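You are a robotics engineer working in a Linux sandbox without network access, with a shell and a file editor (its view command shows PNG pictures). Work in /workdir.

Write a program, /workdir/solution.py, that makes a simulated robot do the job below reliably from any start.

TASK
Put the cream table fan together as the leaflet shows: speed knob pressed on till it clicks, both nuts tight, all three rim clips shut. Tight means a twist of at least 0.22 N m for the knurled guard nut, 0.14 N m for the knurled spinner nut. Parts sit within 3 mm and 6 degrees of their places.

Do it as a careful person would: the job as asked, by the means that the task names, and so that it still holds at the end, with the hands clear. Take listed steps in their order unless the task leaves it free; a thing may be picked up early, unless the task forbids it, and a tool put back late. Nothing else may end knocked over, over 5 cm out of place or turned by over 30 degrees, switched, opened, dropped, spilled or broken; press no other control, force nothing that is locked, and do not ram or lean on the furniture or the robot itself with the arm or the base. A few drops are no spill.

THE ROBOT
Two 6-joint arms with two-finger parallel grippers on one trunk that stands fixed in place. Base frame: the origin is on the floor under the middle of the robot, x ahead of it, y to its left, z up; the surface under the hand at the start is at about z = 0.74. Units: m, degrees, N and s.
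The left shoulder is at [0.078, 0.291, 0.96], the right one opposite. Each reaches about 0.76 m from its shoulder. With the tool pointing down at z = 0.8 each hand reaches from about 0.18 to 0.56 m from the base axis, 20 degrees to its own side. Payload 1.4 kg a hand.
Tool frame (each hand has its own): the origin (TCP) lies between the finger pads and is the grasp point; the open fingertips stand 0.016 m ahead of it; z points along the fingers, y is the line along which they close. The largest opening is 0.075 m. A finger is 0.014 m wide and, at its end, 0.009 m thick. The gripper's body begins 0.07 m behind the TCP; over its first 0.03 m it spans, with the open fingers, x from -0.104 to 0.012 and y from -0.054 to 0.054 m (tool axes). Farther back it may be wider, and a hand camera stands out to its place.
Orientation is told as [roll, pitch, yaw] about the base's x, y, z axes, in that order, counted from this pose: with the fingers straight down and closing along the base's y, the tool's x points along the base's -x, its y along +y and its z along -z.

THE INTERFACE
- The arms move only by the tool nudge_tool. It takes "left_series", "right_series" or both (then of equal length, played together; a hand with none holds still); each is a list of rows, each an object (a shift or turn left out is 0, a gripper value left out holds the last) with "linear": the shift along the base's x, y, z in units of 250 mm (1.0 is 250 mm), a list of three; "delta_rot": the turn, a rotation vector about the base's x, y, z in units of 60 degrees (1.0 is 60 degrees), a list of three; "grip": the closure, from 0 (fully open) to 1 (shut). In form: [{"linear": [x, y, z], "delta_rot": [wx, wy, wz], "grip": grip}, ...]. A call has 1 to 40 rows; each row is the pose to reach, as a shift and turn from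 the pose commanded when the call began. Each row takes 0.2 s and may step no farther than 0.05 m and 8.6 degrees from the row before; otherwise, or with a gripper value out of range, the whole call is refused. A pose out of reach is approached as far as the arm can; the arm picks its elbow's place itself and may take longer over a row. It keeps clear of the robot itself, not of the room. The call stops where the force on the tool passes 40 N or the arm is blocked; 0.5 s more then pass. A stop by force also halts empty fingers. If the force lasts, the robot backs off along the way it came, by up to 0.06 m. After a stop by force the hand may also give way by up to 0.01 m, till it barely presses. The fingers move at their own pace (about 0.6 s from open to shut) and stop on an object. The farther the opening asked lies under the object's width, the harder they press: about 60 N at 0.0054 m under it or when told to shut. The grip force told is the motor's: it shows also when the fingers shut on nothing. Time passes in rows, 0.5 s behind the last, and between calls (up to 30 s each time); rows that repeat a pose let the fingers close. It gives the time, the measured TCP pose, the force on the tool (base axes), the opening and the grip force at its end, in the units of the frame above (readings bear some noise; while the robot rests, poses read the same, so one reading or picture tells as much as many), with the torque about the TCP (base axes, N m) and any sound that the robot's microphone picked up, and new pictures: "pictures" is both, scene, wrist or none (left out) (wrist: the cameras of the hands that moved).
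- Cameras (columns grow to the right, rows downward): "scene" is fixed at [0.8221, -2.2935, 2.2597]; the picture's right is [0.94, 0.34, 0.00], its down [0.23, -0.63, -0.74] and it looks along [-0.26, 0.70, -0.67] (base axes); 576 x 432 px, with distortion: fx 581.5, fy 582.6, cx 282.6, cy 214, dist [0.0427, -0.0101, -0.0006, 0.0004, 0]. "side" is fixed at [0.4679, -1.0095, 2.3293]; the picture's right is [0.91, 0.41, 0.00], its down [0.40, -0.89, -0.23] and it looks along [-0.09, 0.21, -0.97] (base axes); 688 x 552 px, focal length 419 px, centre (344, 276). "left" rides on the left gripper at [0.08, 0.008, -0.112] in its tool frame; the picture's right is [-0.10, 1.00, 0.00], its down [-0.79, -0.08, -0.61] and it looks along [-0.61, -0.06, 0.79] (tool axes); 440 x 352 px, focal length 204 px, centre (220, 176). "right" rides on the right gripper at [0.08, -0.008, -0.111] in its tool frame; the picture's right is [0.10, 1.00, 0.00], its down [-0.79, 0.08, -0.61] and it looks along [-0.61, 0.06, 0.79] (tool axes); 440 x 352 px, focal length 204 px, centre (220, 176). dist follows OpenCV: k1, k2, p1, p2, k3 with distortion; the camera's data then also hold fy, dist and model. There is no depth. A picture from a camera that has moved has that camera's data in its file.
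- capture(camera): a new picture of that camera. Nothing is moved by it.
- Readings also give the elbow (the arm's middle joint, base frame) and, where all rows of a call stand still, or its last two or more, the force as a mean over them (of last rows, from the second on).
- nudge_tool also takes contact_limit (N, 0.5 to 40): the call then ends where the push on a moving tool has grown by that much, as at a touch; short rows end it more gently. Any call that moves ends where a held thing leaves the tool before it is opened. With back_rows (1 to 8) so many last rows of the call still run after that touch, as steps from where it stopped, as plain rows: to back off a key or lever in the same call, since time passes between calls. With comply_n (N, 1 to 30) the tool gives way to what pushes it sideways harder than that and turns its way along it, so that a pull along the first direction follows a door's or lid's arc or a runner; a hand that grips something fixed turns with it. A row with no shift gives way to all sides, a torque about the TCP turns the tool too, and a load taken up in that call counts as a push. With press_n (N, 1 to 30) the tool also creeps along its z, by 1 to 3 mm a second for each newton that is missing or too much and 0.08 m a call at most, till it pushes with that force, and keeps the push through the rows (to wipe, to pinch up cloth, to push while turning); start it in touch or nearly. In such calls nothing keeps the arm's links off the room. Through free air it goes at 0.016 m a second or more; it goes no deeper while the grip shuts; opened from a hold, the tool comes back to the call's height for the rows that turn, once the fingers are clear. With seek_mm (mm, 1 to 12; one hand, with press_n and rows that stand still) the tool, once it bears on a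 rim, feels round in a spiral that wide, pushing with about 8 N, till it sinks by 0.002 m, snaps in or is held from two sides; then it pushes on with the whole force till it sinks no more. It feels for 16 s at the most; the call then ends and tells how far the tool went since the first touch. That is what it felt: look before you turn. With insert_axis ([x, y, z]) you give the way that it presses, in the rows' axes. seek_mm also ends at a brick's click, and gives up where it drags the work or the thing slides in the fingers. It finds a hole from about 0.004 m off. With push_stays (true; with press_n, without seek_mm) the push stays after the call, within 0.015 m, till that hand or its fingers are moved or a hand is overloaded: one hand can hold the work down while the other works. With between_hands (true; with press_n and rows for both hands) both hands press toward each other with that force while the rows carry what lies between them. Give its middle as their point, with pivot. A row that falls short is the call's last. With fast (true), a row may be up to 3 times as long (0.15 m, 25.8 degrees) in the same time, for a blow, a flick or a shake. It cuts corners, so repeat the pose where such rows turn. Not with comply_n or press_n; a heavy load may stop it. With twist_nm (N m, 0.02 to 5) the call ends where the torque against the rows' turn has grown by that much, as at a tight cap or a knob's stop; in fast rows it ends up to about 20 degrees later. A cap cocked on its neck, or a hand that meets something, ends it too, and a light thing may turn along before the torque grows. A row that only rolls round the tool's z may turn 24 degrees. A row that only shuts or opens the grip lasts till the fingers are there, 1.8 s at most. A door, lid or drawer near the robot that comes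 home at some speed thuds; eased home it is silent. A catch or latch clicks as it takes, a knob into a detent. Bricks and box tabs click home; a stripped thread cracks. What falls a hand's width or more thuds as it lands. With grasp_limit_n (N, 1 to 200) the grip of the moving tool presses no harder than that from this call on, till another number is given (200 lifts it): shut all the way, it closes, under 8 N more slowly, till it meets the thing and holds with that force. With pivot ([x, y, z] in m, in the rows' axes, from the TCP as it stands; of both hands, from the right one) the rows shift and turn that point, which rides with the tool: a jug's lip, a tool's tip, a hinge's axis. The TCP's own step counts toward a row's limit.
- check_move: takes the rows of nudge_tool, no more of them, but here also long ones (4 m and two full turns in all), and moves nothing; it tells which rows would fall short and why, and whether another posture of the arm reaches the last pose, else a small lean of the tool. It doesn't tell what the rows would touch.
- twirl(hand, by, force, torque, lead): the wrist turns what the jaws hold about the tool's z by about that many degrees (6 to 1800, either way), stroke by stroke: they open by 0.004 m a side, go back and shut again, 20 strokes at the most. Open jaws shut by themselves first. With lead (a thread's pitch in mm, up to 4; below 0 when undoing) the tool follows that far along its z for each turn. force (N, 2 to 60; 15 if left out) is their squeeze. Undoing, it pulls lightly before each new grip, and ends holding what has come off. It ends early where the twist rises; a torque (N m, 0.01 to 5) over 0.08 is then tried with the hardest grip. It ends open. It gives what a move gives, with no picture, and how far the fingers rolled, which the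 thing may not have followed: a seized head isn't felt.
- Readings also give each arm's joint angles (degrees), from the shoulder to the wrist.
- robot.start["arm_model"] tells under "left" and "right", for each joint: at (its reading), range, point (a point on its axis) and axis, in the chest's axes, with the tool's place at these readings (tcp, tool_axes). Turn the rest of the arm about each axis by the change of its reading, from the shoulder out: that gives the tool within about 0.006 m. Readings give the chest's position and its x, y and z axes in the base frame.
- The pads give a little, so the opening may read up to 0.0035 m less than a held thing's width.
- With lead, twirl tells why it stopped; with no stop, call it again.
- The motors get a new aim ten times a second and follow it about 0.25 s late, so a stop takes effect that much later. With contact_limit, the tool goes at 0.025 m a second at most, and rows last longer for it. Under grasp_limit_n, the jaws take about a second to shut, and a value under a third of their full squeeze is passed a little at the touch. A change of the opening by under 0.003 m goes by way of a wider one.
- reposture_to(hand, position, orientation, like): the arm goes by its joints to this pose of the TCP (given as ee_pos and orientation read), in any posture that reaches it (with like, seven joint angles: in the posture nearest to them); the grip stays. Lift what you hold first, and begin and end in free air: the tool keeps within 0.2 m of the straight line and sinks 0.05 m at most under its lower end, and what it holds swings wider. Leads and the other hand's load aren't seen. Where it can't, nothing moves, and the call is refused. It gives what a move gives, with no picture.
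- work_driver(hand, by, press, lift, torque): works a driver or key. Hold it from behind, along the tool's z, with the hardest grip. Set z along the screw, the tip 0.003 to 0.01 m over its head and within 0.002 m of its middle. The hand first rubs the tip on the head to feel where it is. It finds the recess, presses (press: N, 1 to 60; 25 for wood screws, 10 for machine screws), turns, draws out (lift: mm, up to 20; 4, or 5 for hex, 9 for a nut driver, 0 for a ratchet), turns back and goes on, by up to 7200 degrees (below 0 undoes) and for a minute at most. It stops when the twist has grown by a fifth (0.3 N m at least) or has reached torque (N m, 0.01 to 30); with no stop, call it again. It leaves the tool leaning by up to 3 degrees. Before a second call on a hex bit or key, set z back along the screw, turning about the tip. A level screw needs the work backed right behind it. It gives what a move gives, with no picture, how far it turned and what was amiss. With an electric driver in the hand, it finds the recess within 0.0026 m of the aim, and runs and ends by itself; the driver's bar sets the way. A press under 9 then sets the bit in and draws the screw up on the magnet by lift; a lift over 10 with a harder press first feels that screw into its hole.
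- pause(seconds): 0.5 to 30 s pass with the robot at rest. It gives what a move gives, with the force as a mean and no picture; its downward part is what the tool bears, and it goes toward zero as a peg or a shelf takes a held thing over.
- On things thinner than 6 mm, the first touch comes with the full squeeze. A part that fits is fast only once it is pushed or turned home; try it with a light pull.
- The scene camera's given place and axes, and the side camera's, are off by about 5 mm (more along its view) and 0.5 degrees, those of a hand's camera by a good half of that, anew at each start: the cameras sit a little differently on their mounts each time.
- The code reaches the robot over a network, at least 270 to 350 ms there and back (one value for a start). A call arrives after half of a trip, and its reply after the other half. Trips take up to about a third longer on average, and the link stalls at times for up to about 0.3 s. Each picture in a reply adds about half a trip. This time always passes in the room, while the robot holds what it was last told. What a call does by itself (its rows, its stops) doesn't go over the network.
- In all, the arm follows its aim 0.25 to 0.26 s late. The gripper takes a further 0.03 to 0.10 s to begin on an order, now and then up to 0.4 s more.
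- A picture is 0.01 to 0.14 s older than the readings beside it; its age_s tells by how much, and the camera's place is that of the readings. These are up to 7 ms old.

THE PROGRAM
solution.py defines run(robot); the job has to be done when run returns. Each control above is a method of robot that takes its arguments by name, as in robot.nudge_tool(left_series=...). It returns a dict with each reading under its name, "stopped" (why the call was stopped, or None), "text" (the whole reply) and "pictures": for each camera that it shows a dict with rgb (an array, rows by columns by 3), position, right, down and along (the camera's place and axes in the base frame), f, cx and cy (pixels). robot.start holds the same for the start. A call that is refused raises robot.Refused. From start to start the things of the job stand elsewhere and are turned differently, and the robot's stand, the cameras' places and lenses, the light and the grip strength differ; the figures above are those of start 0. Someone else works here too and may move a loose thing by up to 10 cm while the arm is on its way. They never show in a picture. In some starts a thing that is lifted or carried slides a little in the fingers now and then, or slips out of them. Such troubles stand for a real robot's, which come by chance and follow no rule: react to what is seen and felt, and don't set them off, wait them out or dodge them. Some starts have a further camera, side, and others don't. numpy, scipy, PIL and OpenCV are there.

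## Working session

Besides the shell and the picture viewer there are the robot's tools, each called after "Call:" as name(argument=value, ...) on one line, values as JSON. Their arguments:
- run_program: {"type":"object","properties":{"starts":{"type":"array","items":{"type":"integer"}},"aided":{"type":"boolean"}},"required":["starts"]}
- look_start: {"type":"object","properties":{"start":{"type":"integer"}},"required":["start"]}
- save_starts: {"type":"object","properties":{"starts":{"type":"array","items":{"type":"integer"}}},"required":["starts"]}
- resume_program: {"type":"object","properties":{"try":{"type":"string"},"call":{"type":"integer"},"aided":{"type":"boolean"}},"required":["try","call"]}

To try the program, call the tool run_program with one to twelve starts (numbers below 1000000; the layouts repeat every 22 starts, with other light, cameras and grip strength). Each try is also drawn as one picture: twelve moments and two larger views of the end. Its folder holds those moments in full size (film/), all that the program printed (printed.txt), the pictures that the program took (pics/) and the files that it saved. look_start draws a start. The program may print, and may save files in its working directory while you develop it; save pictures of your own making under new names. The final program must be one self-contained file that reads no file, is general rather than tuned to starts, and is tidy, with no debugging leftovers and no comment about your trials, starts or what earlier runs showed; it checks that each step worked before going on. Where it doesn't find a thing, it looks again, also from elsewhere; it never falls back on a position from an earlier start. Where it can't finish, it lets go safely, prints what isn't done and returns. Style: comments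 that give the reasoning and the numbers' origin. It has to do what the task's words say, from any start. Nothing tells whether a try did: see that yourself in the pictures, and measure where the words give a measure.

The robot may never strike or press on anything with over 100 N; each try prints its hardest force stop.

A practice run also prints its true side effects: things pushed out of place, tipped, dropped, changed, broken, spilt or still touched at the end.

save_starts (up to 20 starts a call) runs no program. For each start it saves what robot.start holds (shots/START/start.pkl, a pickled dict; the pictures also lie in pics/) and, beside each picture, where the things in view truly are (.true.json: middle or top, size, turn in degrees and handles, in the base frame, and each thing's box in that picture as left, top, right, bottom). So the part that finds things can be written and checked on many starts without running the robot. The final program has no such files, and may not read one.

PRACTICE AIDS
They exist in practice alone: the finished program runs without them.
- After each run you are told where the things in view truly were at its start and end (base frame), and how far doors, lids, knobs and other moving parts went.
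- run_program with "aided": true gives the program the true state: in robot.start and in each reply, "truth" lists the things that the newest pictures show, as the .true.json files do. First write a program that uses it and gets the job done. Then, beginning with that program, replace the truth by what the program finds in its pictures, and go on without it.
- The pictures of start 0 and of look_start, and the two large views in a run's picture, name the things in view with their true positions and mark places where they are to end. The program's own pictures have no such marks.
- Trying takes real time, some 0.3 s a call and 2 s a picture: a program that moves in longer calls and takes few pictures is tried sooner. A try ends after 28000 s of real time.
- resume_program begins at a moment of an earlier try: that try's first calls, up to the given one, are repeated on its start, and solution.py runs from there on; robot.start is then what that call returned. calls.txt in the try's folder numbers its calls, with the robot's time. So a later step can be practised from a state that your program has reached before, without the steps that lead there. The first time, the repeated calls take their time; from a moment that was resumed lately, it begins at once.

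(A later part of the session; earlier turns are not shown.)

```bash
cd /workdir && cat src/e_shapes.py src/f_plan.py; cat dev/again.py
```

```text
# ---------------------------------------------------------------- the fan and its parts
# Sizes in m, measured in close pictures of the hands' cameras. Each thing has its origin in the
# middle of its foot; the fan has it under the shaft, with x along the hinge and the nose at -y.

STEM = np.array([0.0, -0.0976, 0.023])      # foot of the knob's stem
STEM_TOP = 0.033
FACE = 0.1495                               # the motor's face
PIN = 0.027                                 # a pin stands so far to either side on the face, along x
BOSS_TOP = 0.163                            # thread of the guard nut
COLLAR_TOP = 0.1675                         # the propeller rests here
SHAFT_TOP = 0.2025                          # thread of the spinner nut
BLADE = np.array([[17, -8, 3], [50, -35, 5], [63, -32, 7], [74, -16, 10], [76.5, -1, 12.5], [74, 21, 15.5],
                  [66, 37, 18.5], [49.5, 45.5, 23], [20, 7, 22]]) / 1000
CLIP_TURNS = (90.0, 210.0, 330.0)           # the first clip goes to the fan's back
CAP = lathe((0.0247, 0.0437), (0.0247, 0.054), (0.022, 0.0565))    # on the front guard
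CAGE = np.array([0.0935, 0.0935, 0.056])                            # half axes of the two guards together
HINGE = np.array([0.0955, 0.0, 0.006])      # of a clip that lies along x
TAB = [block((-0.001, 0.001), (-0.008, 0.008), (-0.017, -0.001)),   # a shut clip, from its hinge, and its hook
       block((-0.0055, 0.0), (-0.008, 0.008), (-0.0102, -0.0084))]
CLIP_ANGLES = np.array([0.0, 28, 40, 55, 70, 85, 100, 110])     # a clip swings from 0 (shut) to 110 degrees


class Thing:
    """A part: how it looks, what room it takes and where it is."""

    def __init__(self, name, shape, sign, bodies, radius, height, period=None, turn_in=None, extra=()):
        self.name, self.shape, self.sign, self.bodies = name, shape, sign, bodies
        self.radius, self.height, self.middle = radius, height, height / 2 * UP
        self.period = period    # degrees after which it looks the same; None for a round thing
        self.turn_in = turn_in  # tells the turn of a thing whose outline does not
        self.pose = None
        self.yaws = np.arange(0, period, 10.0) if period and not turn_in else [0.0]     # that its sign tells apart
        self.small = radius < 0.03
        self.strayed = False    # it is no longer at its pose
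        self.dropped = False    # it may lie anyhow and on anything, till it is picked up again
        self.holder = self.grip = None      # the arm that holds it, and how
        self.in_hand = self.as_gripped = self.as_slid = None    # its pose in that tool's frame
        self.on_fan = None      # its pose in the fan's frame, once it has been put there
        clouds = shape.solids + shape.marks + list(extra)
        self.outline = np.concatenate([cloud[::1 + len(cloud) // 30] for cloud in clouds])
        self.span = norm(self.outline[:, :2]).max() + 0.005

    @property
    def p(self):
        return self.pose[0]

    @property
    def yaw(self):
        return float(bearing(self.pose[1][:, 0]))

    @property
    def tilt(self):
        return float(np.degrees(np.arccos(np.clip(self.pose[1][2, 2], -1, 1))))

    def at(self, local):
        return self.pose[0] + np.asarray(local) @ self.pose[1].T

    def on_bench(self, pose):
        """A pose, moved up or down till the thing touches the bench."""
        return raised(pose, TABLE - pose[0][2] - (self.outline @ pose[1][2]).min())

    def distance(self, points, bodies=None):
        local = (points - self.pose[0]) @ self.pose[1]
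        # Far from the thing, its distance need not be exact.
        found = np.maximum(norm(local[..., :2]) - self.span, local[..., 2] - self.height)
        near = found < 0.12
        found[near] = np.min([body(local[near]) for body in bodies or self.bodies], 0)
        return found

    def covers(self):
        return [self.at(solid) for solid in self.shape.solids]


def make_fan():
    base = np.r_[lathe((0.0626, 0.001), (0.0626, 0.013), (0.0606, 0.0226)),
                 lathe((0.0344, 0.001), (0.0344, 0.013), (0.0322, 0.0226), centre=(0, -0.0876))]
    motor = lathe((0.035, 0.072), (0.041, 0.088), (0.041, 0.143), (0.0385, FACE))
    yoke = [block((s * 0.0425, s * 0.0485), (-0.0118, 0.0118), (0.0226, 0.117)) for s in (1, -1)]
    hinge = [lathe((0.0096, s * 0.0485), (0.0096, s * 0.0563))[:, [2, 0, 1]] + [0, 0, 0.1043] for s in (1, -1)]
    shape = Shape([base, motor, lathe((0.0036, COLLAR_TOP), (0.0036, SHAFT_TOP))] + yoke,
                  hinge + [lathe((0.0145, FACE), (0.0145, BOSS_TOP)),
                           lathe((0.003, STEM[2]), (0.003, STEM_TOP), centre=STEM[:2])],
                  [(circle(0.0385, FACE), 1)])
    bodies = [tube(0, 0.063, 0, 0.023), tube(0, 0.049, 0, 0.023, (0, -0.044)), tube(0, 0.035, 0, 0.023, (0, -0.088)),
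              tube(0, 0.003, 0, STEM_TOP, STEM[:2]), tube(0, 0.041, 0.07, FACE), tube(0, 0.015, 0.1, BOSS_TOP),
              tube(0, 0.004, 0.1, SHAFT_TOP), box([0, 0, 0.06], [0.057, 0.012, 0.057])]
    sign = Sign(0.02, CREAM, [base], limit=0.3)
    return Thing("fan", shape, sign, bodies, 0.063, SHAFT_TOP, 360)


def make_knob():
    shape = Shape([lathe((0.0133, 0.0008), (0.0133, 0.0165), (0.0122, 0.018))],
                  rings=[(circle(0.0122, 0.018), 0), (circle(0.0133, 0), 0)])
    return Thing("speed knob", shape, Sign(0.014, BLUE, shape.solids), [tube(0, 0.0133, 0, 0.018)], 0.0133, 0.018)


def wrong_way_up(views, pose, height):
    """Whether the knob or the spinner nut is the other way round than a pose says: only its foot has a bore."""
    spots = np.r_[circle(0.001, 0)[::9], circle(0.0025, 0)[::4], circle(0.008, 0)[::3]]
    votes = 0.0
    for view in views:
        facing = pose[1][:, 2] @ unit(view.p - pose[0])
        light = tint_at([view], pose[0] + (spots + height * (facing > 0) * UP)[None] @ pose[1].T, LIGHT)[0]
        # A bore is darker than the face round it by 0.35 to 1, and a plain face is even to 0.1.
        bore = np.median(light[-12:]) - light[:-12].min() - 0.22
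        if np.isfinite(bore) and abs(facing) > 0.3:
            votes += facing * min(bore, 0.3) / norm(view.p - pose[0])
    return votes > 0


def pin_holes_turn(views, pose, turns, covers):
    """By which of the turns the rear guard lies off a pose: its two pin holes are darker than the plate round them."""
    spots = np.r_[circle(0.0012, 0.0015, (PIN, 0))[::6], circle(0.005, 0.0015, (PIN, 0))[::6]]
    points = pose[0] + spots @ inverse(pose[1] @ spin(np.r_[turns, turns + 180]))
    light = np.array([tint_at([view], points, LIGHT, covers) for view in views])
    dark = np.clip(np.nan_to_num(light[..., 6:].mean(2) - light[..., :6].mean(2)), -0.2, 0.2)
    return summit(turns, dark.reshape(-1, len(turns)).sum(0))


def make_rear_guard():
    pin_holes = [(circle(0.0024, 0.0015, (x, 0)), -1) for x in (PIN, -PIN)]
    shape = Shape(marks=[lathe((0.0899, 0.0315), (0.0899, 0.033))],
                  rings=[(circle(0.0364, 0.0015), 1), (circle(0.0147, 0.0015), -1), (circle(0.0847, 0.032), -1),
                         (circle(0.0599, 0.0024), WIRE), (circle(0.0768, 0.0116), WIRE)] + pin_holes)
    bodies = [tube(0, 0.066, 0, 0.004), tube(0.066, 0.08, 0.002, 0.014), tube(0.08, 0.09, 0.012, 0.034)]
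    sign = Sign(0.0015, LIGHT, [circle(0.0364, 0)], holes=[circle(0.0147, 0)])
    return Thing("rear guard", shape, sign, bodies, 0.09, 0.034, 180, pin_holes_turn,
                 [circle(0.036, 0), circle(0.06, 0), circle(0.077, 0.01)])


def make_guard_nut():
    shape = Shape([lathe((0.0221, 0), (0.0221, 0.0148))], rings=[(circle(0.0156, z), 0) for z in (0.0148, 0)])
    return Thing("guard nut", shape, Sign(0.012, -LIGHT, shape.solids), [tube(0, 0.0222, 0, 0.015)], 0.0222, 0.015)


def make_propeller():
    shape = Shape([lathe((0.0198, 0), (0.0198, 0.0255))] + [BLADE @ spin(a).T for a in (0, 120, 240)],
                  rings=[(circle(0.0198, 0.0255), 0), (circle(0.0037, 0.0255), -1)])
    # A blade is steep at the hub and flattens outward: two slabs stand for it.
    slabs = [box(spin(a) @ [x, y, 0.013], half, spin(a) @ about([1, 0, 0], slope)) for a in (0, 120, 240)
             for x, y, half, slope in ((0.028, 0, [0.01, 0.018, 0.001], 35), (0.057, 0.004, [0.02, 0.04, 0.002], 13))]
    sign = Sign(0.015, BLUE, shape.solids)
    return Thing("propeller", shape, sign, [tube(0, 0.02, 0, 0.0255)] + slabs, 0.077, 0.0255, 120)


def make_spinner():
    shape = Shape([lathe((0.015, 0.0016), (0.0158, 0.0139), (0.0121, 0.019))],
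                  rings=[(circle(0.0121, 0.019), 0), (circle(0.015, 0), 0)])
    sign = Sign(0.015, CREAM, [circle(0.015, 0)], limit=0.25)
    return Thing("spinner nut", shape, sign, [tube(0, 0.0152, 0, 0.019)], 0.0152, 0.019)


TAB_SEEN = 0.45     # a tab in plain sight gets a mark of 0.6 to 0.9, and the bench or the floor under 0.3


def tab_marks(views, pose, bearings, angles, covers):
    """How a clip's tab would stand out (-1 to 1), by its bearing on the guard and its angle.

    At an angle of 0 the tab hangs down from its hinge, shut. It is blue, or white in glare."""
    # Rows across the tab, which is 16 mm wide: two points beside it, five on it, and two beside it.
    across, along = np.meshgrid([-13, -11.5, -6, -3, 0, 3, 6, 11.5, 13], np.linspace(-17, -5, 5))
    tab = np.c_[0 * across.ravel(), across.ravel(), along.ravel()] / 1000
    R = spin(bearings)[:, None] @ about([0, -1, 0], np.asarray(angles, float))
    local = ((spin(bearings) @ HINGE)[:, None, None] + tab @ inverse(R)).reshape(R.shape[:2] + across.shape + (3,))
    points = pose[0] + local @ pose[1].T
    marks, pixels = np.zeros((2,) + R.shape[:2])
    for view in views:
        tint = tint_at([view], points.reshape(-1, len(tab), 3), 1.5 * BLUE + LIGHT, covers).reshape(points.shape[:-1])
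        contrast = tint[..., 2:7].mean(-1) - np.maximum(tint[..., :2].mean(-1), tint[..., 7:].mean(-1))
        # Nothing counts that is seen through the cage, for which an ellipsoid stands.
        sight = pose[1].T @ (view.p - pose[0]) - local[..., 4, :]
        start, way = local[..., 4, :] / CAGE, unit(sight / CAGE)
        contrast[norm(start + np.maximum(-(start * way).sum(-1), 0)[..., None] * way) < 1] = np.nan
        area = 0.016 * 0.018 * np.abs((unit(sight) * R[..., None, :, 0]).sum(-1)) * (view.f / norm(sight)) ** 2
        marks += (area * np.nan_to_num(np.clip(contrast / 0.25, -1, 1))).mean(-1)
        pixels += (area * np.isfinite(contrast)).mean(-1)
    return marks / (pixels + 40)      # a few pixels prove little


def tab_angle(view, pose, clip, covers):
    """The angle at which a view from along the rim shows a clip, and the likeness (up to 1) that tells it."""
    cell, half = 0.0005, 48
    hinge, R = compose(pose, (spin(clip) @ HINGE, spin(clip)))
    sight, distance = unit(hinge - view.p), norm(hinge - view.p)
    axes = np.array([unit(np.cross(UP, sight)), unit(np.cross(sight, np.cross(UP, sight)))]) * cell
    points = hinge + np.stack(np.meshgrid(*[np.arange(-half, half + 1)] * 2), -1) @ axes
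    image = tint_at([view], points, BLUE, covers)
    angles, marks = np.arange(-8.0, 113, 4), []
    for angle in angles:
        rays = [hinge - view.p + solid @ (R @ about([0, -1, 0], angle)).T for solid in TAB]
        outlines = [ray * distance / (ray @ sight)[:, None] @ axes.T / cell ** 2 for ray in rays]
        # The hinge may lie 3 mm off; the tab's direction does not depend on that.
        marks.append(likeness(image, mask_of(outlines, half), 6)[half - 6:half + 7, half - 6:half + 7].max())
    return angles[np.argmax(marks)], max(marks)


def tabs_turn(views, pose, turns, covers):
    """By which of the turns the front guard lies off a pose: only its clips show that, whether open or shut."""
    marks = [tab_marks(views, pose, turns + clip, CLIP_ANGLES, covers).max(1) for clip in CLIP_TURNS]
    marks = np.maximum(marks, 0).sum(0)
    return summit(turns, marks) if marks.max() > TAB_SEEN else None


def make_front_guard():
    shape = Shape(marks=[CAP, lathe((0.0927, 0.0008), (0.0927, 0.0062))],
                  rings=[(circle(0.058, 0.0388), WIRE), (circle(0.0772, 0.0279), WIRE)])
    dome = [(0.0935, 0.007), (0.087, 0.019), (0.079, 0.029), (0.068, 0.035), (0.055, 0.041), (0.036, 0.044),
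            (0.025, 0.0565)]
    clips = [box(spin(a) @ [0.106, 0, 0.008], [0.013, 0.009, 0.007], spin(a)) for a in CLIP_TURNS]
    sign = Sign(0.0565, BLUE, [circle(0.0235, 0)])
    tab_ends = [block([0.115], (-0.009, 0.009), (0.004, 0.014)) @ spin(a).T for a in CLIP_TURNS]
    bodies = [tube(0, radius, 0, z) for radius, z in dome] + clips
    return Thing("front guard", shape, sign, bodies, 0.0935, 0.0565, 120, tabs_turn, tab_ends)


# ---------------------------------------------------------------- finding free ways

CHEST = box([0.0, 0.0, 0.86], [0.16, 0.45, 0.05])   # the plate that the shoulders stand on
GAP = 0.015                                         # least room on free ways: the soft arm cuts corners by a centimetre
FOREARM_BERTH = 0.03                                # the robot itself stops a hand 4 cm from the other forearm
NEIGHBOURS = unit(np.delete(np.transpose(grid(*[(-1.0, 0.0, 1.0)] * 3)), 13, 0))


class Cell(Body):
    """The robot among the things on the bench."""

    def __init__(self, robot):
        self.fan, self.knob, self.rear, self.nut = make_fan(), make_knob(), make_rear_guard(), make_guard_nut()
        self.propeller, self.spinner, self.front = make_propeller(), make_spinner(), make_front_guard()
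        # The large ones first: where they stand, the small ones need not be sought.
        self.things = [self.fan, self.front, self.propeller, self.rear, self.nut, self.knob, self.spinner]
        super().__init__(robot)
        self.area = np.zeros((0, 2))    # outline of a part of the bench that is sure to be free for the parts
        self.clutter = lambda points: np.ones(points.shape[:-1])    # distance to whatever else stands about
        self.random = np.random.default_rng(0)

    def take(self, reply):
        super().take(reply)
        for thing in self.things:
            if thing.holder:
                thing.pose = compose(thing.holder.pose(), thing.in_hand)
        return reply

    def held(self, arm):
        return next((thing for thing in self.things if arm and thing.holder is arm), None)

    def load(self, arm):
        """Points of what a hand holds, in its tool's frame."""
        thing = self.held(arm)
        return np.zeros((0, 3)) if thing is None else thing.in_hand[0] + thing.outline @ thing.in_hand[1].T

    def other_arm(self, arm):
        """Distance function of the other arm, with a centimetre to spare for the roughness of its balls."""
        other = self.other(arm)
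        centres, radii = arm_balls(other, other.joints(), other.width)
        few = np.r_[:FINGER_COUNT:7, FINGER_COUNT:len(radii)]
        centres, radii = centres[few], np.maximum(radii[few], 0.008) + 0.01
        radii[-FOREARM:] += FOREARM_BERTH
        return lambda points: (cdist(points.reshape(-1, 3), centres) - radii).min(1).reshape(points.shape[:-1])

    def between_arms(self, arm, centres, radii):
        """How far an arm's balls keep from the other arm."""
        return clearance([self.other_arm(arm)], centres, np.r_[radii[:-FOREARM], radii[-FOREARM:] + FOREARM_BERTH])

    def known_obstacles(self, arm, but=()):
        """Distance functions of the bench, the trunk and the things."""
        # A thing whose place is not known may stand anywhere on the bench.
        top = TABLE + max([0.0] + [thing.height for thing in self.things if thing.pose is None])
        things = [t.distance for t in self.things if t.pose is not None and t not in (self.held(arm), *but)]
        return [lambda points: points[..., 2] - top, CHEST] + things

    def room(self, arm, q, margin):
        """Least distance between all else and the arm with its load, at true joint angles q; -1 out of reach."""
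        fine = arm.margin(q) > margin
        gap = np.full(fine.shape, -1.0)
        if fine.any():
            centres, radii = arm_balls(arm, q[fine], arm.width)
            p, R = arm.forward(q[fine])[:2]
            load = self.load(arm)
            centres = np.concatenate([p[:, None] + load @ inverse(R), centres], 1)
            radii = np.r_[np.zeros(len(load)), radii]
            gap[fine] = np.minimum(clearance(self.known_obstacles(arm) + [self.clutter], centres, radii),
                                   self.between_arms(arm, centres, radii))
            if len(load):       # what is carried stays over the bench, and tilts by 35 degrees more at most
                spot, axes = compose((p, R), self.held(arm).in_hand)
                tipped = np.degrees(np.arccos(axes[:, 2, 2].clip(-1, 1))) > self.held(arm).tilt + 35
                gap[fine] -= tipped | ~inside(self.area, spot[:, :2], 0.015)
        return gap

    def escape(self, arm, q, room, gap):
        """The shortest straight move of the tool that gains room up to a gap, and loses none on the way."""
        here = room(q[None])[0]
        if here >= gap:
            return q[None]
        p, R = arm.forward(q)[:2]
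        ways, lengths = np.r_[[-R[:, 2], unit(UP - R[:, 2])], NEIGHBOURS], np.arange(0.008, 0.081, 0.008)
        paths = arm.solve(p + ways[:, None] * lengths[:, None], R)
        rooms = room(paths)
        marks = np.minimum(rooms, gap) - 0.05 * lengths + 0.001 * ways[:, 2:]
        marks[np.minimum.accumulate(rooms, 1) < here - 0.0005] = -1
        way, end = np.unravel_index(marks.argmax(), marks.shape)
        return np.r_[q[None], paths[way, :end + 1]] if marks[way, end] > here else q[None]

    def waypoints(self, arm, start, goal, count):
        """Random joint angles round the straight way: half of them anywhere, half with the tool above that way."""
        q = start + self.random.uniform(0, 1, (count, 1)) * (goal - start)
        noise = self.random.uniform(0.2, 1, (count, 1)) * self.random.normal(size=(count, 6))
        p, R = arm.forward(q)[:2]
        shift = 0.09 * noise[:, :3] + self.random.uniform(0, 0.2, (count, 1)) * UP
        above = arm.solve(p + shift, turn(0.3 * noise[:, 3:]) @ R)
        return np.where(np.isfinite(above) & (np.arange(count) % 2 == 0)[:, None], above, q + 0.6 * noise)

    def connect(self, arm, start, goal, room, gap, rounds):
        """A path that keeps a gap, found by growing trees from both ends till they see each other; or None."""
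        def leg(a, b):
            return np.linspace(a, b, 3 + int(np.abs(b - a).max() / 0.025))

        def free(a, b):
            return all((room(leg(a, b)[part]) > gap).all() for part in (slice(2, None, 5), slice(None)))

        def pruned(chain):
            """The chain without the waypoints that are not needed, and with the others drawn in."""
            kept = [0]
            while kept[-1] < len(chain) - 1:
                here = kept[-1]
                in_sight = (k for k in range(len(chain) - 1, here + 1, -1) if free(chain[here], chain[k]))
                kept.append(next(in_sight, here + 1))
            chain = [chain[k] for k in kept]
            for share in (0.5, 0.3, 0.15):
                for k in range(1, len(chain) - 1):
                    nearer = chain[k] + share * ((chain[k - 1] + chain[k + 1]) / 2 - chain[k])
                    if free(chain[k - 1], nearer) and free(nearer, chain[k + 1]):
                        chain[k] = nearer
            return chain

        def apart(chains, q):
            weights = [1, 1, 1, 0.5, 0.4, 0.3]      # the joints near the shoulder move the hand most
            return cdist(np.array([chain[-1] for chain in chains]) * weights, q * weights)

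        if free(start, goal):
            return leg(start, goal)
        trees = [[start]], [[goal]]                 # each branch is the chain of joint angles from its root
        for k in range(rounds):
            tree, facing = trees[k % 2], trees[1 - k % 2]
            targets = self.waypoints(arm, start, goal, 20)
            roots = [tree[i] for i in apart(tree, targets).argmin(0)]
            ends = np.array([root[-1] for root in roots])
            steps = (targets - ends) / np.abs(targets - ends).max(1, keepdims=True)
            shoots = ends[:, None] + steps[:, None] * np.arange(0.025, 0.4, 0.025)[:, None]
            lengths = np.cumprod(room(shoots) > gap + 0.001, 1).sum(1)
            fresh = [root + [shoot[n - 2]] for root, shoot, n in zip(roots, shoots, lengths) if n > 1]
            tree += fresh
            if not fresh:
                continue
            distances = apart(facing, np.array([chain[-1] for chain in fresh]))
            for j in np.argsort(distances.min(0))[:5]:
                partner = facing[distances[:, j].argmin()]
                if free(fresh[j][-1], partner[-1]):
                    chain = pruned(fresh[j] + partner[::-1])[::1 - 2 * (k % 2)]
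                    return np.concatenate([leg(a, b) for a, b in zip(chain, chain[1:])])
        return None

    def route(self, arm, goal):
        """Joint angles out into the free, through it (with a wide berth if there is room) and to a goal; or None."""
        start = arm.joints()
        # The robot's own steering may let a nearly straight elbow lock: the way is no straighter than it has to be.
        margin, slack = min(3.0, arm.margin(start) - 0.5), min(0.025, arm.slack(start), arm.slack(goal)) - 0.003
        room = lambda q: np.where(arm.slack(q) > slack, self.room(arm, q, margin), -1.0)
        if room(goal[None])[0] < 0:
            return None
        for gap, rounds in ((0.035, 10), (GAP, 120)):
            first, last = self.escape(arm, start, room, gap), self.escape(arm, goal, room, gap)[::-1]
            least = min(gap, *room(np.array([first[-1], last[0]])))
            if least > gap - GAP:
                middle = self.connect(arm, first[-1], last[0], room, least - 0.002, rounds)
                if middle is not None:
                    return [first, middle, last]
        return None

    def go(self, arm, pose):
        """Go to a pose on a free path, if there is one; returns whether there was."""
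        pieces = self.route(arm, arm.solve(*pose))
        for piece, step in zip(pieces or [], (0.02, 0.035, 0.02)):
            if len(piece) > 1:
                may_sway = arm.reserve or arm.slack(piece).min() < STRETCH
                stopped = self.follow(arm, piece[1:], step=0.02 if may_sway else step)["stopped"]
                if stopped:
                    raise Trouble(f"the {arm.name} hand was {stopped}")
        return pieces is not None

    def travel(self, arm, pose):
        if not self.go(arm, pose):
            raise Trouble(f"the {arm.name} hand finds no free way to {np.round(pose[0], 3)}")

    def send(self, arm, pose, width):
        """Send an empty hand to work at a pose, with its fingers so far open and the other hand out of the way."""
        self.park(self.other(arm))
        if abs(arm.width - width) > 0.002:
            self.grip(arm, width, 30)
        self.travel(arm, pose)

    def park(self, arm):
        """Take a hand out of the way: high, beside its shoulder."""
        rest = np.array([0.28, 0.38 * arm.side, 1.04]), tool(15 * arm.side, 22)
        if norm(arm.pose()[0] - rest[0]) > 0.03:
            self.travel(arm, rest)

    def facing(self, arm, point):
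        return float(bearing(point - arm.shoulder))

    def camera(self, arm, p, R):
        """Where the camera is when the tool is at p, R."""
        eye, axes = arm.mount
        return p + apply(R, eye + arm.errors[6:9]), R @ axes

    def watch(self, arm, target, liking, distances=(0.16, 0.2, 0.25, 0.31), through=()):
        """Bring a hand to where its camera has a point in plain sight; returns whether there was such a place.

        liking: gives marks to the directions in which the camera would look.
        through: things that do not count as blocking the sight."""
        azimuth, lean, distance, roll = grid(self.facing(arm, target) + np.arange(-75, 76, 12.5),
                                             np.arange(-10, 71, 8.0), distances, [-25.0, 0.0, 25.0])
        R = tool(azimuth, lean, roll)
        eye, axes = self.camera(arm, np.zeros(3), R)
        sight = axes @ unit([0, -0.38, 1])      # the part of the picture that the gripper leaves free
        p = target - distance[:, None] * sight - eye
        q = arm.solve(p, R)
        good = (self.room(arm, q, 8.0) > GAP + 0.005) & (arm.slack(q) > 0.012)
        # The other arm goes on working, and needs room for that.
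        balls = arm_balls(arm, q[good], arm.width)
        good[good] = np.minimum(self.between_arms(arm, *balls), clearance([self.clutter], *balls)) > 0.04
        ray = target - sight[good, None] * (distance[good, None] * np.linspace(0.2, 0.85, 12))[..., None]
        screens = self.known_obstacles(arm, through)[2:] + [self.other_arm(arm), self.clutter]
        good[good] = clearance(screens, ray, 0.0) > 0.003
        marks = liking(sight) - 4 * distance - 0.002 * np.abs(roll) - 0.05 * norm(np.nan_to_num(q) - arm.joints())
        marks += 20 * np.minimum(arm.slack(q), 0.035)
        return any(self.go(arm, (p[k], R[k])) for k in [k for k in np.argsort(-marks) if good[k]][:3])
"offline replay of a traced run: M,b,L=again(run,upto) stops when call upto+1 is asked for; M is the module"
import sys,pickle,types,glob,io,os,numpy as np,cv2
sys.path.insert(0,'/workdir/dev')
def folder(run): return sorted(glob.glob(f'/workdir/runs/{run}*'),key=len)[0]
def log(run):
    L=[]; f=open(folder(run)+'/log.pkl','rb')
    while True:
        try: L.append(pickle.load(f))
        except Exception: return L
class Stop(BaseException): pass
import functools
@functools.lru_cache(None)
def numbers(run): return sorted({os.path.basename(f).split('_')[0] for f in glob.glob(folder(run)+'/pics/*.png')},key=int)
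def reply(run,L,k):
    r=dict(L[k][2]); n=r['pictures'] and numbers(run)[sum(bool(x[2]['pictures']) for x in L[:k])]
    r['pictures']={c:dict(p,rgb=cv2.imread(folder(run)+f'/pics/{n}_{c}.png')[...,::-1].copy()) for c,p in r['pictures'].items() if c in('left','right')}
    return r
class Replay:
    class Refused(Exception): pass
    def __init__(s,run,L,upto): s.run,s.L,s.upto,s.k=run,L,upto,0; s.start=reply(run,L,0)
    def __getattr__(s,name):
        def f(**kw):
            s.k+=1
            if s.k>s.upto or s.k>=len(s.L): raise Stop
            assert s.L[s.k][0]==name and set(s.L[s.k][1])==set(kw),(s.k,name,s.L[s.k][0])
            return reply(s.run,s.L,s.k)
        return f
def again(run,upto=10**6,new=False,out=None,patch=None):
    M=types.ModuleType('sol'); src=open(folder(run)+'/solution.py').read()
    if new: import mk; src=mk.source()+open('/workdir/dev/trace.py').read()
    exec(compile(src,'sol','exec'),M.__dict__); L=log(run); M.T.out=out or io.StringIO(); R=Replay(run,L,upto)
    look=M.Fitter.look; M.V={}
    def keep(s,arm): v=look(s,arm); M.V[R.k]=v; return v
    M.Fitter.look=keep
    if patch: patch(M)
    try: M._run(M.Rec(R,None))
    except Stop: pass
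    M.T.out=sys.stdout
    return M,M.T.b,L
def show(M,v,items,r=40,sc=5,covers=(),centre=None,dots=True):
    c=v.project(items[0][1][0] if centre is None else centre).round().astype(int); x0,y0=c-r
    im=cv2.warpAffine(np.ascontiguousarray(v.rgb[...,::-1]),np.array([[sc,0,-x0*sc],[0,sc,-y0*sc]],float),(2*r*sc,2*r*sc),flags=cv2.INTER_CUBIC)
    for (shape,pose),col in zip(items if dots else [],[(0,0,255),(0,255,0),(255,0,255),(0,255,255)]):
        loc,n,k=shape.contour(v,pose,list(covers)+v.others)
        for u in v.project(pose[0]+loc@pose[1].T): cv2.circle(im,tuple(((u-[x0,y0])*sc).round().astype(int)),1 if sc>3 else 0,col,-1)
    return np.ascontiguousarray(im[::-1,::-1])
def tile(ims,nc,out='/workdir/pics/a.png'):
    h=max(i.shape[0] for i in ims); w=max(i.shape[1] for i in ims)
    ims=[cv2.copyMakeBorder(i,0,h-i.shape[0],0,w-i.shape[1],0) for i in ims]
    while len(ims)%nc: ims.append(np.zeros_like(ims[0]))
    cv2.imwrite(out,np.vstack([np.hstack(ims[i:i+nc]) for i in range(0,len(ims),nc)]))
def snaps(run,upto,thing,**k):
    "replay, keeping for each refit of a thing the views, the guess and the result"
    S=[]
    def patch(M):
        f=M.fit
        def g(shape,views,guess,doubt,reaches,covers=(),axes=np.eye(3)):
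            r=f(shape,views,guess,doubt,reaches,covers,axes)
            t=next((t for t in M.T.b.things if t.shape is shape),M.T.b.fan)
            S.append(dict(n=M.T.n,name=t.name,shape=shape,views=views,guess=guess,doubt=doubt,reaches=reaches,covers=covers,axes=axes,fit=r,true=M.true_of(t),held=t.holder,on_fan=t.on_fan,fan=M.T.b.fan.pose,truth=dict(M.T.truth)))
            return r
        M.fit=g
    M,b,L=again(run,upto,patch=patch,**k)
    return M,b,[s for s in S if thing is None or s['name']==thing]
```

```bash
cd /workdir && ls runs | tail -15; grep -l -i "pop" runs/*/trace.txt runs/*/calls.txt 2>/dev/null | head -20; grep -h -o -i "heard[^|]\{0,40\}" runs/04[0-9]*/trace.txt runs/050*/trace.txt 2>/dev/null | sed 's/[0-9.]\+/N/g' | sort | uniq -c | sort -rn | head; cat dev/dry2.py; cat dev/all22.txt; cat dev/st.py
```

```text
049_start333
049_start343
049_start348
050_start351
050_start352
050_start355
050_start356
050_start360
050_start361
050_start362
050_start364
050_start365
050_start369
050_start370
050_start372
runs/027_start0/trace.txt
runs/050_start360/trace.txt
     16 heard: snap F [-N, -N, N] T [-N, N
      6 heard: snap F [N, N, N] T [N, N, 
      6 heard: snap F [-N, -N, N] T [N, N
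      5 heard: thud 
      5 heard: snap F [N, N, N] T [-N, N,
      5 heard: snap F [-N, N, N] T [N, N,
      4 heard: thud F [-N, N, -N] T [-N, -N
      4 heard: snap F [N, -N, N] T [N, N, 
      4 heard: snap F [N, -N, N] T [N, N,
      4 heard: snap F [-N, N, N] T [N, -N
"dry2.py RUN[:seed] ...: kinematic dry run from a run's real stock; a seed moves one part by up to 10 cm"
import sys; sys.path.insert(0,'/workdir/dev')
from st import *
def stock(run):
    D=dumps(run); n=next(int(l.split()[0]) for l in open(folder(run)+'/trace.txt') if 'fit_knob()' in l)
    b=build(run,D,next(d for d in D if d[0]>n))
    for a in b.arms: put(a,(np.array([0.28,0.38*a.side,1.04]),tool(15*a.side,22))); a.width=OPEN
    return b
def move(b,seed,t=None):
    r=np.random.default_rng(seed); t=t or b.things[1+r.integers(6)]
    for _ in range(200):
        p=t.p+r.uniform(0.04,0.1)*heading(r.uniform(0,360))
        if b.space(t,p[None])[0]>0.0: break
    else: return
    b.out+=' [%s %s]'%(t.name,((p-t.p)*1000).round()[:2]); t.pose=(p,t.pose[1]); b.add_to_area([circle(0.012,0,p[:2])])
if __name__=="__main__":
  core.fit=lambda *a,**k:Fit(None,0)
  for a in sys.argv[1:]:
    b=stock(a.split(':')[0]); t0=time.time()
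    if ':' in a: move(b,int(a.split(':')[1]))
    try:
        for step in (b.fit_knob,b.fit_rear_guard,b.fit_guard_nut,b.fit_propeller,b.fit_spinner,b.fit_front_guard,b.shut_clips,b.clear_hands): step()
    except Trouble as e: b.out+=' !!! '+str(e)
    print(a,b.out,'| %d calls %d pics %ds'%(b.calls,b.pics,time.time()-t0),flush=True)
034_start22 034_start1 034_start134 034_start135 038_start158 034_start137 034_start138 034_start139 034_start140 034_start31 038_start164
038_start165 034_start144 038_start167 038_start168 038_start169 038_start170 038_start171 038_start128 038_start173 038_start174 038_start131
"states from dump.pkl: D=dumps(run); b=build(run,entry,cls); views(run,b,entry)"
import sys,pickle,glob,os; sys.path.insert(0,'/workdir/dev')
from dry import *
from again import log,folder,tile,numbers,show
def dumps(run):
    D=[]; f=open(folder(run)+'/dump.pkl','rb')
    while True:
        try: D.append(pickle.load(f))
        except Exception: return D
def at(D,n,name=None,kind=None): return [d for d in D if d[0]<=n and name in(None,d[2]) and kind in(None,d[1])][-1]
_L={}
def LOG(run):
    if run not in _L: _L[run]=log(run)
    return _L[run]
class Start:
    Refused=ZeroDivisionError
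    def __init__(s,run):
        s.start=dict(LOG(run)[0][2]); s.start['pictures']={c:dict(p,rgb=np.zeros((352,440,3),np.uint8)) for c,p in s.start['pictures'].items()}
def build(run,D,d,cls=Dry):
    b=cls(Start(run)); s=d[6]
    for a,(ch,err,q,tr,read,w) in zip(b.arms,s['arms']):
        a.levelled=Chain(*ch); a.set_errors(err); a.q,a.trailing,a.read,a.width=q,tr,read,w; a.aim=read
    for t in b.things:
        t.pose,h,t.in_hand,t.on_fan,t.strayed=s['things'][t.name][:5]; t.grip=b.holds.get(t); t.holder=h and getattr(b,h); t.as_gripped=t.in_hand; t.as_slid=None
    b.area=s['area']; f=folder(run)+'/clutter.npy'
    if os.path.exists(f): b.clutter=relief_distance(np.load(f).astype('f4'))
    b.truth,b.frame=s['truth'],s['frame']
    return b
def picture(run,n,hand):
    L=LOG(run); k=numbers(run)[sum(bool(x[2]['pictures']) for x in L[:n])]
    return cv2.imread(folder(run)+f'/pics/{k}_{hand}.png')[...,::-1].copy()
def views(run,b,d):
    out=[]
    for s in d[3]:
        v=View.__new__(View); v.__dict__.update(s); v.arm=getattr(b,s['hand']); v.rgb=picture(run,s['n'],s['hand']); v._levels=v._covered=None; out.append(v)
    return out
import core; core.fit=fit
```

```bash
cd /workdir && grep -n -i "pop" runs/027_start0/trace.txt runs/050_start360/trace.txt | cut -c1-260; n=$(grep -n -i "pop" runs/050_start360/trace.txt | head -1 | cut -d: -f1); sed -n "$((n-32)),$((n+14))p" runs/050_start360/trace.txt | cut -c1-220; cat dev/dry.py
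```

```text
runs/027_start0/trace.txt:127: 104   222       !! left None | heard: pop F [2.4, -4.8, -0.8] T [-0.04, 0.0, -0.01]
runs/050_start360/trace.txt:264: 197   428     !! right None | heard: pop F [-0.5, -1.0, -0.7] T [0.03, -0.02, 0.03]
 173   376       confirm(guard nut,(v)) -> None [498.5  82.8 740. ] y70.1 t0.0 err[1.5 1.7 0. ] tt0 
 176   380         fit guard nut 1 s0.81 [-0.2 -0.4 -0.5] [-0.  0.  0.]
 176   380       refit(guard nut,(v),(0.002,0.002,0.001,0,0,3),(8,6,4,3,2,1.5)) -> True [498.3  82.5 739.5] y70.1 t0.0 err[ 1.3  1.3 -0.5] tt0 
 176   380       confirm(guard nut,(v),0.002) -> None [498.3  82.5 739.5] y70.1 t0.0 err[ 1.3  1.3 -0.5] tt0 
 178   387       settle(right,[0.496 0.08  0.76 ],.) -> 0.002182  
 179   389       grip(right,0) -> {} w43.7 F57.0 
 182   392         fit guard nut 1 s0.86 [ 2.1  0.2 -0.7] [ 0.4 -0.7  0. ]
 182   392       track_load(right,(v)) -> None [497.9  80.5 770.8] y70.0 t0.2 err[ 1.9  2.3 -0.2] tt1 
 182   392   = -> Plan(1.55 right row5 way33 turn140)  
 182   392   start_nut(right,([0.    0.    0.151],.),0.163,100,0.0638)
 182   392     bring(right,([0.    0.    0.151],.),0.0638,0.0163)
 185   400       go(right,([ 0.484 -0.085  0.978],.)) -> True off[-1.4  2.2 -3.2] lag[ 1.4 -2.1  3.1] 
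 186   404       go(left,([ 0.35  -0.007  1.007],.)) -> True off[0.1 0.7 2.3] lag[ 1.   0.4 -2.3] 
 186   404       watch(left,[ 0.486 -0.082  0.907],f) -> True  
 189   405         fit head 2 s0.74 [ 1.7  0.6 -0.2] [ 0.  -0.   0.2]
 189   405         fit head 1 s0.82 [0.  0.  0.1] [ 0. -0.  0.]
 189   405         fit head 1 s0.83 [-0.8 -0.5 -0.2] [ 0.3 -0.1  0. ]
 189   405         fit head 2 s0.83 [0. 0. 0.] [-0. -0.  0.]
 189   405       track_fan((v,v)) -> None [487.9 -81.6 740. ] y-45.7 t0.0 err[ 0.1  1.  -0. ] y-0.2 tt0 
 189   405         fit guard nut 2 s0.90 [ 0.9  0.  -0.1] [-0.6 -0.1  0. ]
 189   405       track_load(right,(v,v)) -> None [484.5 -82.6 951.1] y94.1 t2.0 err[-0.1  0.2 -0.9] tt2 | on fan [ -1.7  -3.1 211.2] true [ -2.1  -2.4 212. ] y-70 
 190   410       settle(right,[ 0.486 -0.083  0.977],.) -> 0.001148  
 191   413       align(right,([0.    0.    0.151],.),0.0163,True)
 193   413           fit head 2 s0.73 [-0.  -0.6 -0.4] [ 0.  -0.  -0.2]
 193   413           fit head 1 s0.69 [ 0.1  0.1 -0. ] [ 0. -0. -0.]
 193   413           fit head 1 s0.85 [-0.6 -0.  -0. ] [ 0.4 -0.1  0. ]
 193   413           fit head 2 s0.76 [0. 0. 0.] [-0.  0. -0.]
 193   413         track_fan((v,v)) -> None [488.  -82.1 739.6] y-46.0 t0.0 err[ 0.1  0.5 -0.4] y-0.5 tt0 
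 193   413           fit guard nut 2 s0.85 [ 1.1 -0.3  0.3] [-0.4 -0.  -0. ]
 193   413         track_load(right,(v,v)) -> None [488.  -82.4 908.1] y94.2 t0.2 err[-0.6 -0.6 -0.9] tt1 | on fan [  0.2  -0.2 168.5] true [ -0.    1.1 169. ] y-69 
 193   413     = -> True  
 196   422     go(left,([0.28 0.38 1.04],.)) -> True off[ 0.1 -1.6 -2.9] lag[-0.   1.5  2.8] 
 197   428     !! right None | heard: pop F [-0.5, -1.0, -0.7] T [0.03, -0.02, 0.03]
 197   428     swing(right,100) -> {} T[0.03, -0.02, 0.03] az-36 
 197   428     lift_off(right,[0.    0.    0.151],0.0638)
 201   438     = -> True  
 201   438     bring(right,([0.    0.    0.151],.),0.0638,0.0163)
 204   445       go(right,([ 0.486 -0.084  0.977],.)) -> True off[ 0.   0.5 -3.1] lag[-0.  -0.5  3. ] 
 205   449       go(left,([ 0.352 -0.007  1.006],.)) -> True off[-0.7  2.7 -0.2] lag[ 1.7 -1.8  0.2] 
 205   449       watch(left,[ 0.488 -0.082  0.907],f) -> True  
 208   450         fit head 2 s0.30 [0.3 0.3 1.3] [0.  0.  0.1]
 208   450         fit head 2 s0.29 [0.9 1.3 3. ] [0.  0.  1.2]
 208   450         fit head 1 s0.21 [ 0.1  0.4 -0.2] [-0.  0.  0.]
 208   450         fit head 1 s0.43 [1.  1.4 0.6] [ 0.1  0.  -0. ]
 208   450         fit head 2 s0.32 [-0.  0. -0.] [-0. -0.  0.]
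 208   450       track_fan((v,v)) -> None [488.4 -81.5 741. ] y-45.9 t0.0 err[-17.7  -6.8   1. ] y20.6 tt0 
 208   450         fit guard nut 2 s0.67 [-0.3 -1.6  2.2] [-1.4  0.2  0. ]
"the whole job without physics or pictures: tests the planning on the true layouts"
import os,sys,json,glob,pickle,time; sys.path.insert(0,'/workdir/dev')
from core import *
import core
np.set_printoptions(linewidth=200,suppress=True,precision=3)
NAMES={'fan':'cream table fan','speed knob':'speed knob','rear guard':'rear guard','guard nut':'knurled guard nut','propeller':'blue propeller','spinner nut':'knurled spinner nut','front guard':'front guard'}
def true_pose(T,t):
    x=T[NAMES[t.name]]; c=np.array(x['centre'])
    if t.name=='fan': c=c+0.03*heading(x['yaw']+90)
    return np.r_[c[:2],x['foot_top_z'][0]],spin(x['yaw']+(6 if t.name=='propeller' else 0))
def put(a,pose):
    q=a.solve(*pose); a.q=q-a.bias(q,0); a.aim=a.read=a.told.forward(a.q)[:2]
class Fake:
    Refused=ZeroDivisionError
    def __init__(s,k): s.start=pickle.load(open(f'/workdir/shots/{k}/start.pkl','rb'))
class Dry(Fitter):
    out=''; rows=0; calls=0; pics=0; near=None; turned=0; shut=()
    def play(s,arm,p,R,width=None,**o):
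        s.rows+=len(p); s.calls+=1; stop=None
        P=np.r_[[arm.aim[0]],p]; Q=np.r_[[arm.aim[1]],R]
        assert norm(np.diff(P,axis=0)).max()<0.05 and np.degrees(norm(rotvec(Q[1:]@inverse(Q[:-1])))).max()<8.6
        arm.aim=arm.read=(p[-1],R[-1]); arm.q=arm.told.solve(*arm.read)
        if width is not None:
            arm.width=width
            if width==0 and o['grasp_limit_n']!=30:
                t=min(s.things[1:],key=lambda t:t.distance(arm.pose()[0][None])[0]); arm.width=s.holds[t].width
        if 'twist_nm' in o:
            s.turned+=1
            if s.turned%4==0 or o['twist_nm']>0.2: stop='torque'
        for t in s.things:
            if t.holder: t.pose=compose(t.holder.pose(),t.in_hand)
        return {'stopped':stop,'heard':'snap','text':''}
    def look(s,arm):
        import types; s.pics+=1; return types.SimpleNamespace(arm=arm,p=s.camera(arm,*arm.pose())[0])
    def confirm(s,*a): pass
    def track_fan(s,*a): pass
    def track_load(s,*a): pass
    def refit(s,t,*a):
        t.strayed=False; return True
    def locate(s,t,*a,**k): t.strayed=False; t.pose=(t.p,spin(t.yaw+s.random.uniform(-10,10))); return True
    def lift_off(s,*a): return False
    def measure_nut(s,arm,nut,place): s.place(nut,(s.fan.at(place),np.eye(3))); return 0
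    def seated(s,part,seat,views,proud=0): s.place(part,(s.fan.at(seat),spin(part.yaw))); return True
    def is_shut(s,c):
        def ta(v,pose,clip,covers):
            h=s.front.at(spin(clip)@HINGE); d=spin(-clip)@pose[1].T@unit(h-v.p); s.out+=' V%s(%.2f,%.2f,%.2f)'%(v.arm.name[0],d[0],d[2],norm(h-v.p)); return 0,0.8
        core.tab_angle=ta; return super().is_shut(c) and c in s.shut
    def push_clip(s,c,l):
        m,arm,R=max((s.pusher(a,c) for a in s.arms),key=lambda w:w[0]); s.out+=' c%s%.1f'%(arm.name[0],m); super().push_clip(c,l); s.shut=(*s.shut,c)
    def pick(s,part,plan):
        s.out+=' %s:%s%.1f/%d'%(part.name[:3],plan.arm.name[0],plan.mark,s.holds[part].cost[plan.row,0]/.003+.5); super().pick(part,plan)
    def drag(s,d):
        v=d.hubs[-1]-d.hubs[0]; a=np.radians(bearing(v)-s.propeller.yaw-bearing(d.spot))
        s.out+=' DRAG:%s%s%d@%d,dn%d,m%.1f'%(d.arm.name[0],'o'*int(norm(d.spot)>.06),norm(v)*1000,bearing(v),11*np.cos(a)-15*np.sin(a),d.mark); super().drag(d)
    def follow(s,*a,push=0,**k): return super().follow(*a,**k)
    def lean_on(s,arm,push=0):
        if push>9: s.sounds+='snap'; s.out+=' press:%s%d'%(arm.name[0],np.degrees(np.arccos(-arm.pose()[1][2,2])))
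        return super().lean_on(arm,push)
    def track_clips(s,*a): pass
    def set_down(s,*a): s.out+='>'; super().set_down(*a)
    def stroke_ease(s,*a):
        r=super().stroke_ease(*a); s.out+=' s%d'%r[0]; return r
    def watch(s,*a,**k):
        r=super().watch(*a,**k); s.out+='' if r else '-w'; return r
core.fit=lambda *a,**k:Fit(None,0)
def layout(k,shift=(-0.008,0,0)):
    T={}
    for f in glob.glob(f'/workdir/shots/{k}/pics/*.true.json')+glob.glob(f'/workdir/shots/{k+22}/pics/*.true.json'):
        for x in json.load(open(f))['things']: T.setdefault(x['name'],x)
    b=Dry(Fake(k))
    for t in b.things: p,R=true_pose(T,t); t.pose=(p+shift,R)
    for a in b.arms: put(a,(np.array([0.26,0.38*a.side,1.03]),tool(15*a.side,8)))
    f=f'/workdir/dev/state/cl_{k%22}.pkl'
    if os.path.exists(f):
        P,(corner,field,voxel)=pickle.load(open(f,'rb'))
        for t in b.things: t.pose=(np.r_[P[t.name][0][:2],TABLE],P[t.name][1])
        b.clutter=lambda points: ndimage.map_coordinates(field, np.moveaxis((points - corner) / voxel, -1, 0), order=1, mode="nearest")
    else:
        x=T['leaflet']; u,v=np.meshgrid(np.linspace(-.2,.2,30),np.linspace(-.18,.18,30)); y=x['yaw']
        tree=cKDTree(np.array(x['centre'])+shift+u.reshape(-1,1)*heading(y)+v.reshape(-1,1)*(heading(y+90)+UP)*0.707)
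        b.clutter=lambda p:np.minimum(tree.query(p,distance_upper_bound=0.1)[0],0.1)-0.012
    b.add_to_area([circle(t.radius,0,t.p[:2]) for t in b.things]+[b.fan.at(circle(0.03,0,STEM[:2]))])
    return b
if __name__=='__main__':
  for k in map(int,sys.argv[1:]):
    b=layout(k); t0=time.time()
    try:
        for step in (b.fit_knob,b.fit_rear_guard,b.fit_guard_nut,b.fit_propeller,b.fit_spinner,b.fit_front_guard,b.shut_clips,b.clear_hands): step()
    except Trouble as e: b.out+=' !!! '+str(e)
    print(k,b.out,'| %d calls %d pics %ds'%(b.calls,b.pics,time.time()-t0),flush=True)
```

```bash
cd /workdir && sed -n 100,140p runs/027_start0/trace.txt | cut -c1-220; sed -n 278,300p runs/050_start360/trace.txt | cut -c1-220
```

```text
  83   179   = -> True  
  84   182   !! right stopped in row 10 (right hand): it sank and bears again, or is held from two sides; the commanded pose is now the measured one | the right tool went since the first touch: [0.0001, -0.0001, -0.0008]
  84   182   finish(right,speed knob,[ 0.    -0.098  0.024],True)
  86   186     grip(right,0.0506) -> {} w50.5 F0.1 
  89   188       fit fan 2 s0.75 [0.2 0.3 0.6] [ 0.  -0.  -0.2]
  89   188     track_fan((v,v)) -> None [447.4 -42.4 740.6] y-41.4 t0.0 err[-0.9  0.4  0.6] y-1.0 tt0 
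  89   188       fit speed knob 2 s0.79 [-0.2  0.  -1.5] [ 0.1  0.6 -0. ]
  89   188     refit(speed knob,(v,v),(0.001,0.001,0.003,2,2,3),(6,4,3,2,1.5)) -> True [ 389.7 -112.1  759.8] y-31.0 t1.4 err[ 5.4  4.8 -4.2] tt0 | on fan [  2.7 -90.5  19.3] true [ -0.7 -97.9  24. ] y52 
  89   188     seated(speed knob,[ 0.    -0.098  0.024],(v,v)) -> False  
  89   188   XX finish the speed knob does not sit on its place
  89   188 XX fit_knob the speed knob does not sit on its place
  89   188 clear_hands()
  91   194   go(left,([0.26 0.38 1.03],.)) -> True off[ 0.9 -1.  -2.2] lag[-0.9  1.1  2.3] 
  93   200   go(right,([ 0.26 -0.38  1.03],.)) -> True off[ 2.5  0.2 -3. ] lag[-2.4  0.   2.9] 
  93   200 fit_knob()
  93   200   fetch(speed knob,{},None)
  93   200     pick(speed knob,Plan(1.40 left row8 way5 turn10))
  94   202       grip(left,0.0506,30) -> {} w51.3 F0.0 
  96   211       go(left,([ 0.383 -0.115  0.819],.)) -> True off[-0.8  0.2  5.2] lag[-0.9 -1.6 -5.3] 
  97   211         fit speed knob 1 s0.94 [-1.8 -4.2  0.3] [-0.  0.  0.]
  97   211       refit(speed knob,(v),(0.004,0.004,0.001,0,0,3),(8,6,4,3,2,1.5)) -> True [ 387.9 -116.3  760.1] y-31.0 t1.4 err[ 3.6  0.5 -3.9] tt0 | on fan [  4.2 -94.9  19.5] true [ -0.7 -97.9  24. ] y52 
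  97   211       confirm(speed knob,(v)) -> None [ 387.9 -116.3  760.1] y-31.0 t1.4 err[ 3.6  0.5 -3.9] tt0 | on fan [  4.2 -94.9  19.5] true [ -0.7 -97.9  24. ] y52 
  99   213         fit speed knob 1 s0.88 [-0.2  0.1  0.7] [-0. -0.  0.]
  99   213       refit(speed knob,(v),(0.002,0.002,0.001,0,0,3),(8,6,4,3,2,1.5)) -> True [ 387.7 -116.3  760.7] y-31.0 t1.4 err[ 3.4  0.6 -3.3] tt0 | on fan [  4.  -95.   20.2] true [ -0.7 -97.9  24. ] y52 
  99   213       confirm(speed knob,(v),0.002) -> None [ 387.7 -116.3  760.7] y-31.0 t1.4 err[ 3.4  0.6 -3.3] tt0 | on fan [  4.  -95.   20.2] true [ -0.7 -97.9  24. ] y52 
 102   218       settle(left,[ 0.381 -0.119  0.78 ],.) -> 0.00115  
 103   220       grip(left,0,50) -> {} w25.9 F46.7 
 104   222       !! left None | heard: pop F [2.4, -4.8, -0.8] T [-0.04, 0.0, -0.01]
 105   222         fit speed knob 1 s0.84 [-0.7 -0.3  1.5] [-0.1 -0.7 -0. ]
 105   222       track_load(left,(v)) -> None [ 386.6 -118.   799.1] y-31.3 t1.8 err[ 1.3 -0.2 -1.9] tt0 | on fan [  4.3 -97.   58.5] true [  1.9 -98.   61. ] y53 
 105   222   = -> Plan(1.40 left row8 way5 turn10)  
 105   222   bring(left,([ 0.    -0.098  0.024],.),0.03,0.013)
 108   227     go(left,([ 0.377 -0.118  0.812],.)) -> True off[-1.7 -0.1  1.2] lag[-0.  -1.1 -1.2] 
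 109   232     go(right,([ 0.389 -0.271  0.881],.)) -> True off[-0.7 -1.4  0. ] lag[0.8 0.4 0.1] 
 109   232     watch(right,[ 0.383 -0.116  0.778],f) -> True  
 109   232     align(left,([ 0.    -0.098  0.024],.),0.03,True,0.002)
 111   232         fit fan 2 s0.75 [ 1.8 -0.3 -0.2] [ 0.  -0.   0.2]
 111   232       track_fan((v,v)) -> None [449.2 -42.7 739.8] y-41.1 t0.0 err[ 0.5  0.4 -0.2] y0.3 tt0 
 111   232         fit speed knob 2 s0.93 [-0.5 -0.2 -0. ] [ 0.2  0.9 -0. ]
 111   232       track_load(left,(v,v)) -> None [ 380.8 -116.2  795.9] y-31.7 t0.9 err[ 1.5  0.8 -2.1] tt2 | on fan [  -3.2 -100.3   56. ] true [  -3.2 -101.3   58. ] y53 
 112   234       settle(left,[ 0.379 -0.118  0.811],.) -> 0.001254  
 208   450         fit guard nut 2 s0.67 [-0.3 -1.6  2.2] [-1.4  0.2  0. ]
 208   450         fit guard nut 2 s0.74 [ 1.1  0.8 -0.1] [-1.3  1.3  0. ]
 208   450       track_load(right,(v,v)) -> None [486.4 -83.1 952.9] y93.8 t1.4 err[-2.2 -2.3  0.9] tt3 | on fan [ -0.2  -2.6 211.9] true [ -1.4 -18.4 212. ] y-56 
 209   455       settle(right,[ 0.488 -0.082  0.976],.) -> 0.0007238  
 210   458       align(right,([0.    0.    0.151],.),0.0163,True)
 212   458           fit head 2 s0.31 [ 0.8 -0.3  0.5] [0.  0.  0.1]
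 212   458           fit head 2 s0.28 [ 1.  -0.   3.7] [ 0.  -0.  -1.1]
 212   458           fit head 1 s0.26 [ 0.1  0.  -0.2] [-0. -0. -0.]
 212   458           fit head 1 s0.36 [0.8 0.4 0.4] [0.3 0.1 0. ]
 212   458           fit head 2 s0.31 [-0.  0.  0.] [-0. -0.  0.]
 212   458         XX track_fan the fan is not where it was
 212   458       XX align the fan is not where it was
 212   458     XX bring the fan is not where it was
 212   458   XX start_nut the fan is not where it was
 212   458 XX fit_guard_nut the fan is not where it was
 213   458 TRUTH fan fresh [0.466, -0.084, 0.841] z [0.74, 0.943] yaw -66.0 tilt 0 from fan [  0. -30. 101.]
 213   458 TRUTH guard nut fresh [0.482, -0.075, 0.926] z [0.918, 0.933] yaw -122.0 tilt 0 from fan [ -1.7 -11.7 186. ]
 213   458 clear_hands()
 214   464   go(left,([0.28 0.38 1.04],.)) -> True off[ 0.2 -1.1 -1.7] lag[0.1 0.3 1.6] 
 214   464   lift_off(right,[0.001 0.004 0.176],0.04918)
 217   471   = -> True  
 217   471   put_back(right)
 220   478     go(right,([0.498 0.082 0.8  ],.)) -> True off[-3.   0.8  1. ] lag[ 1.4  1.  -1.1] 
```

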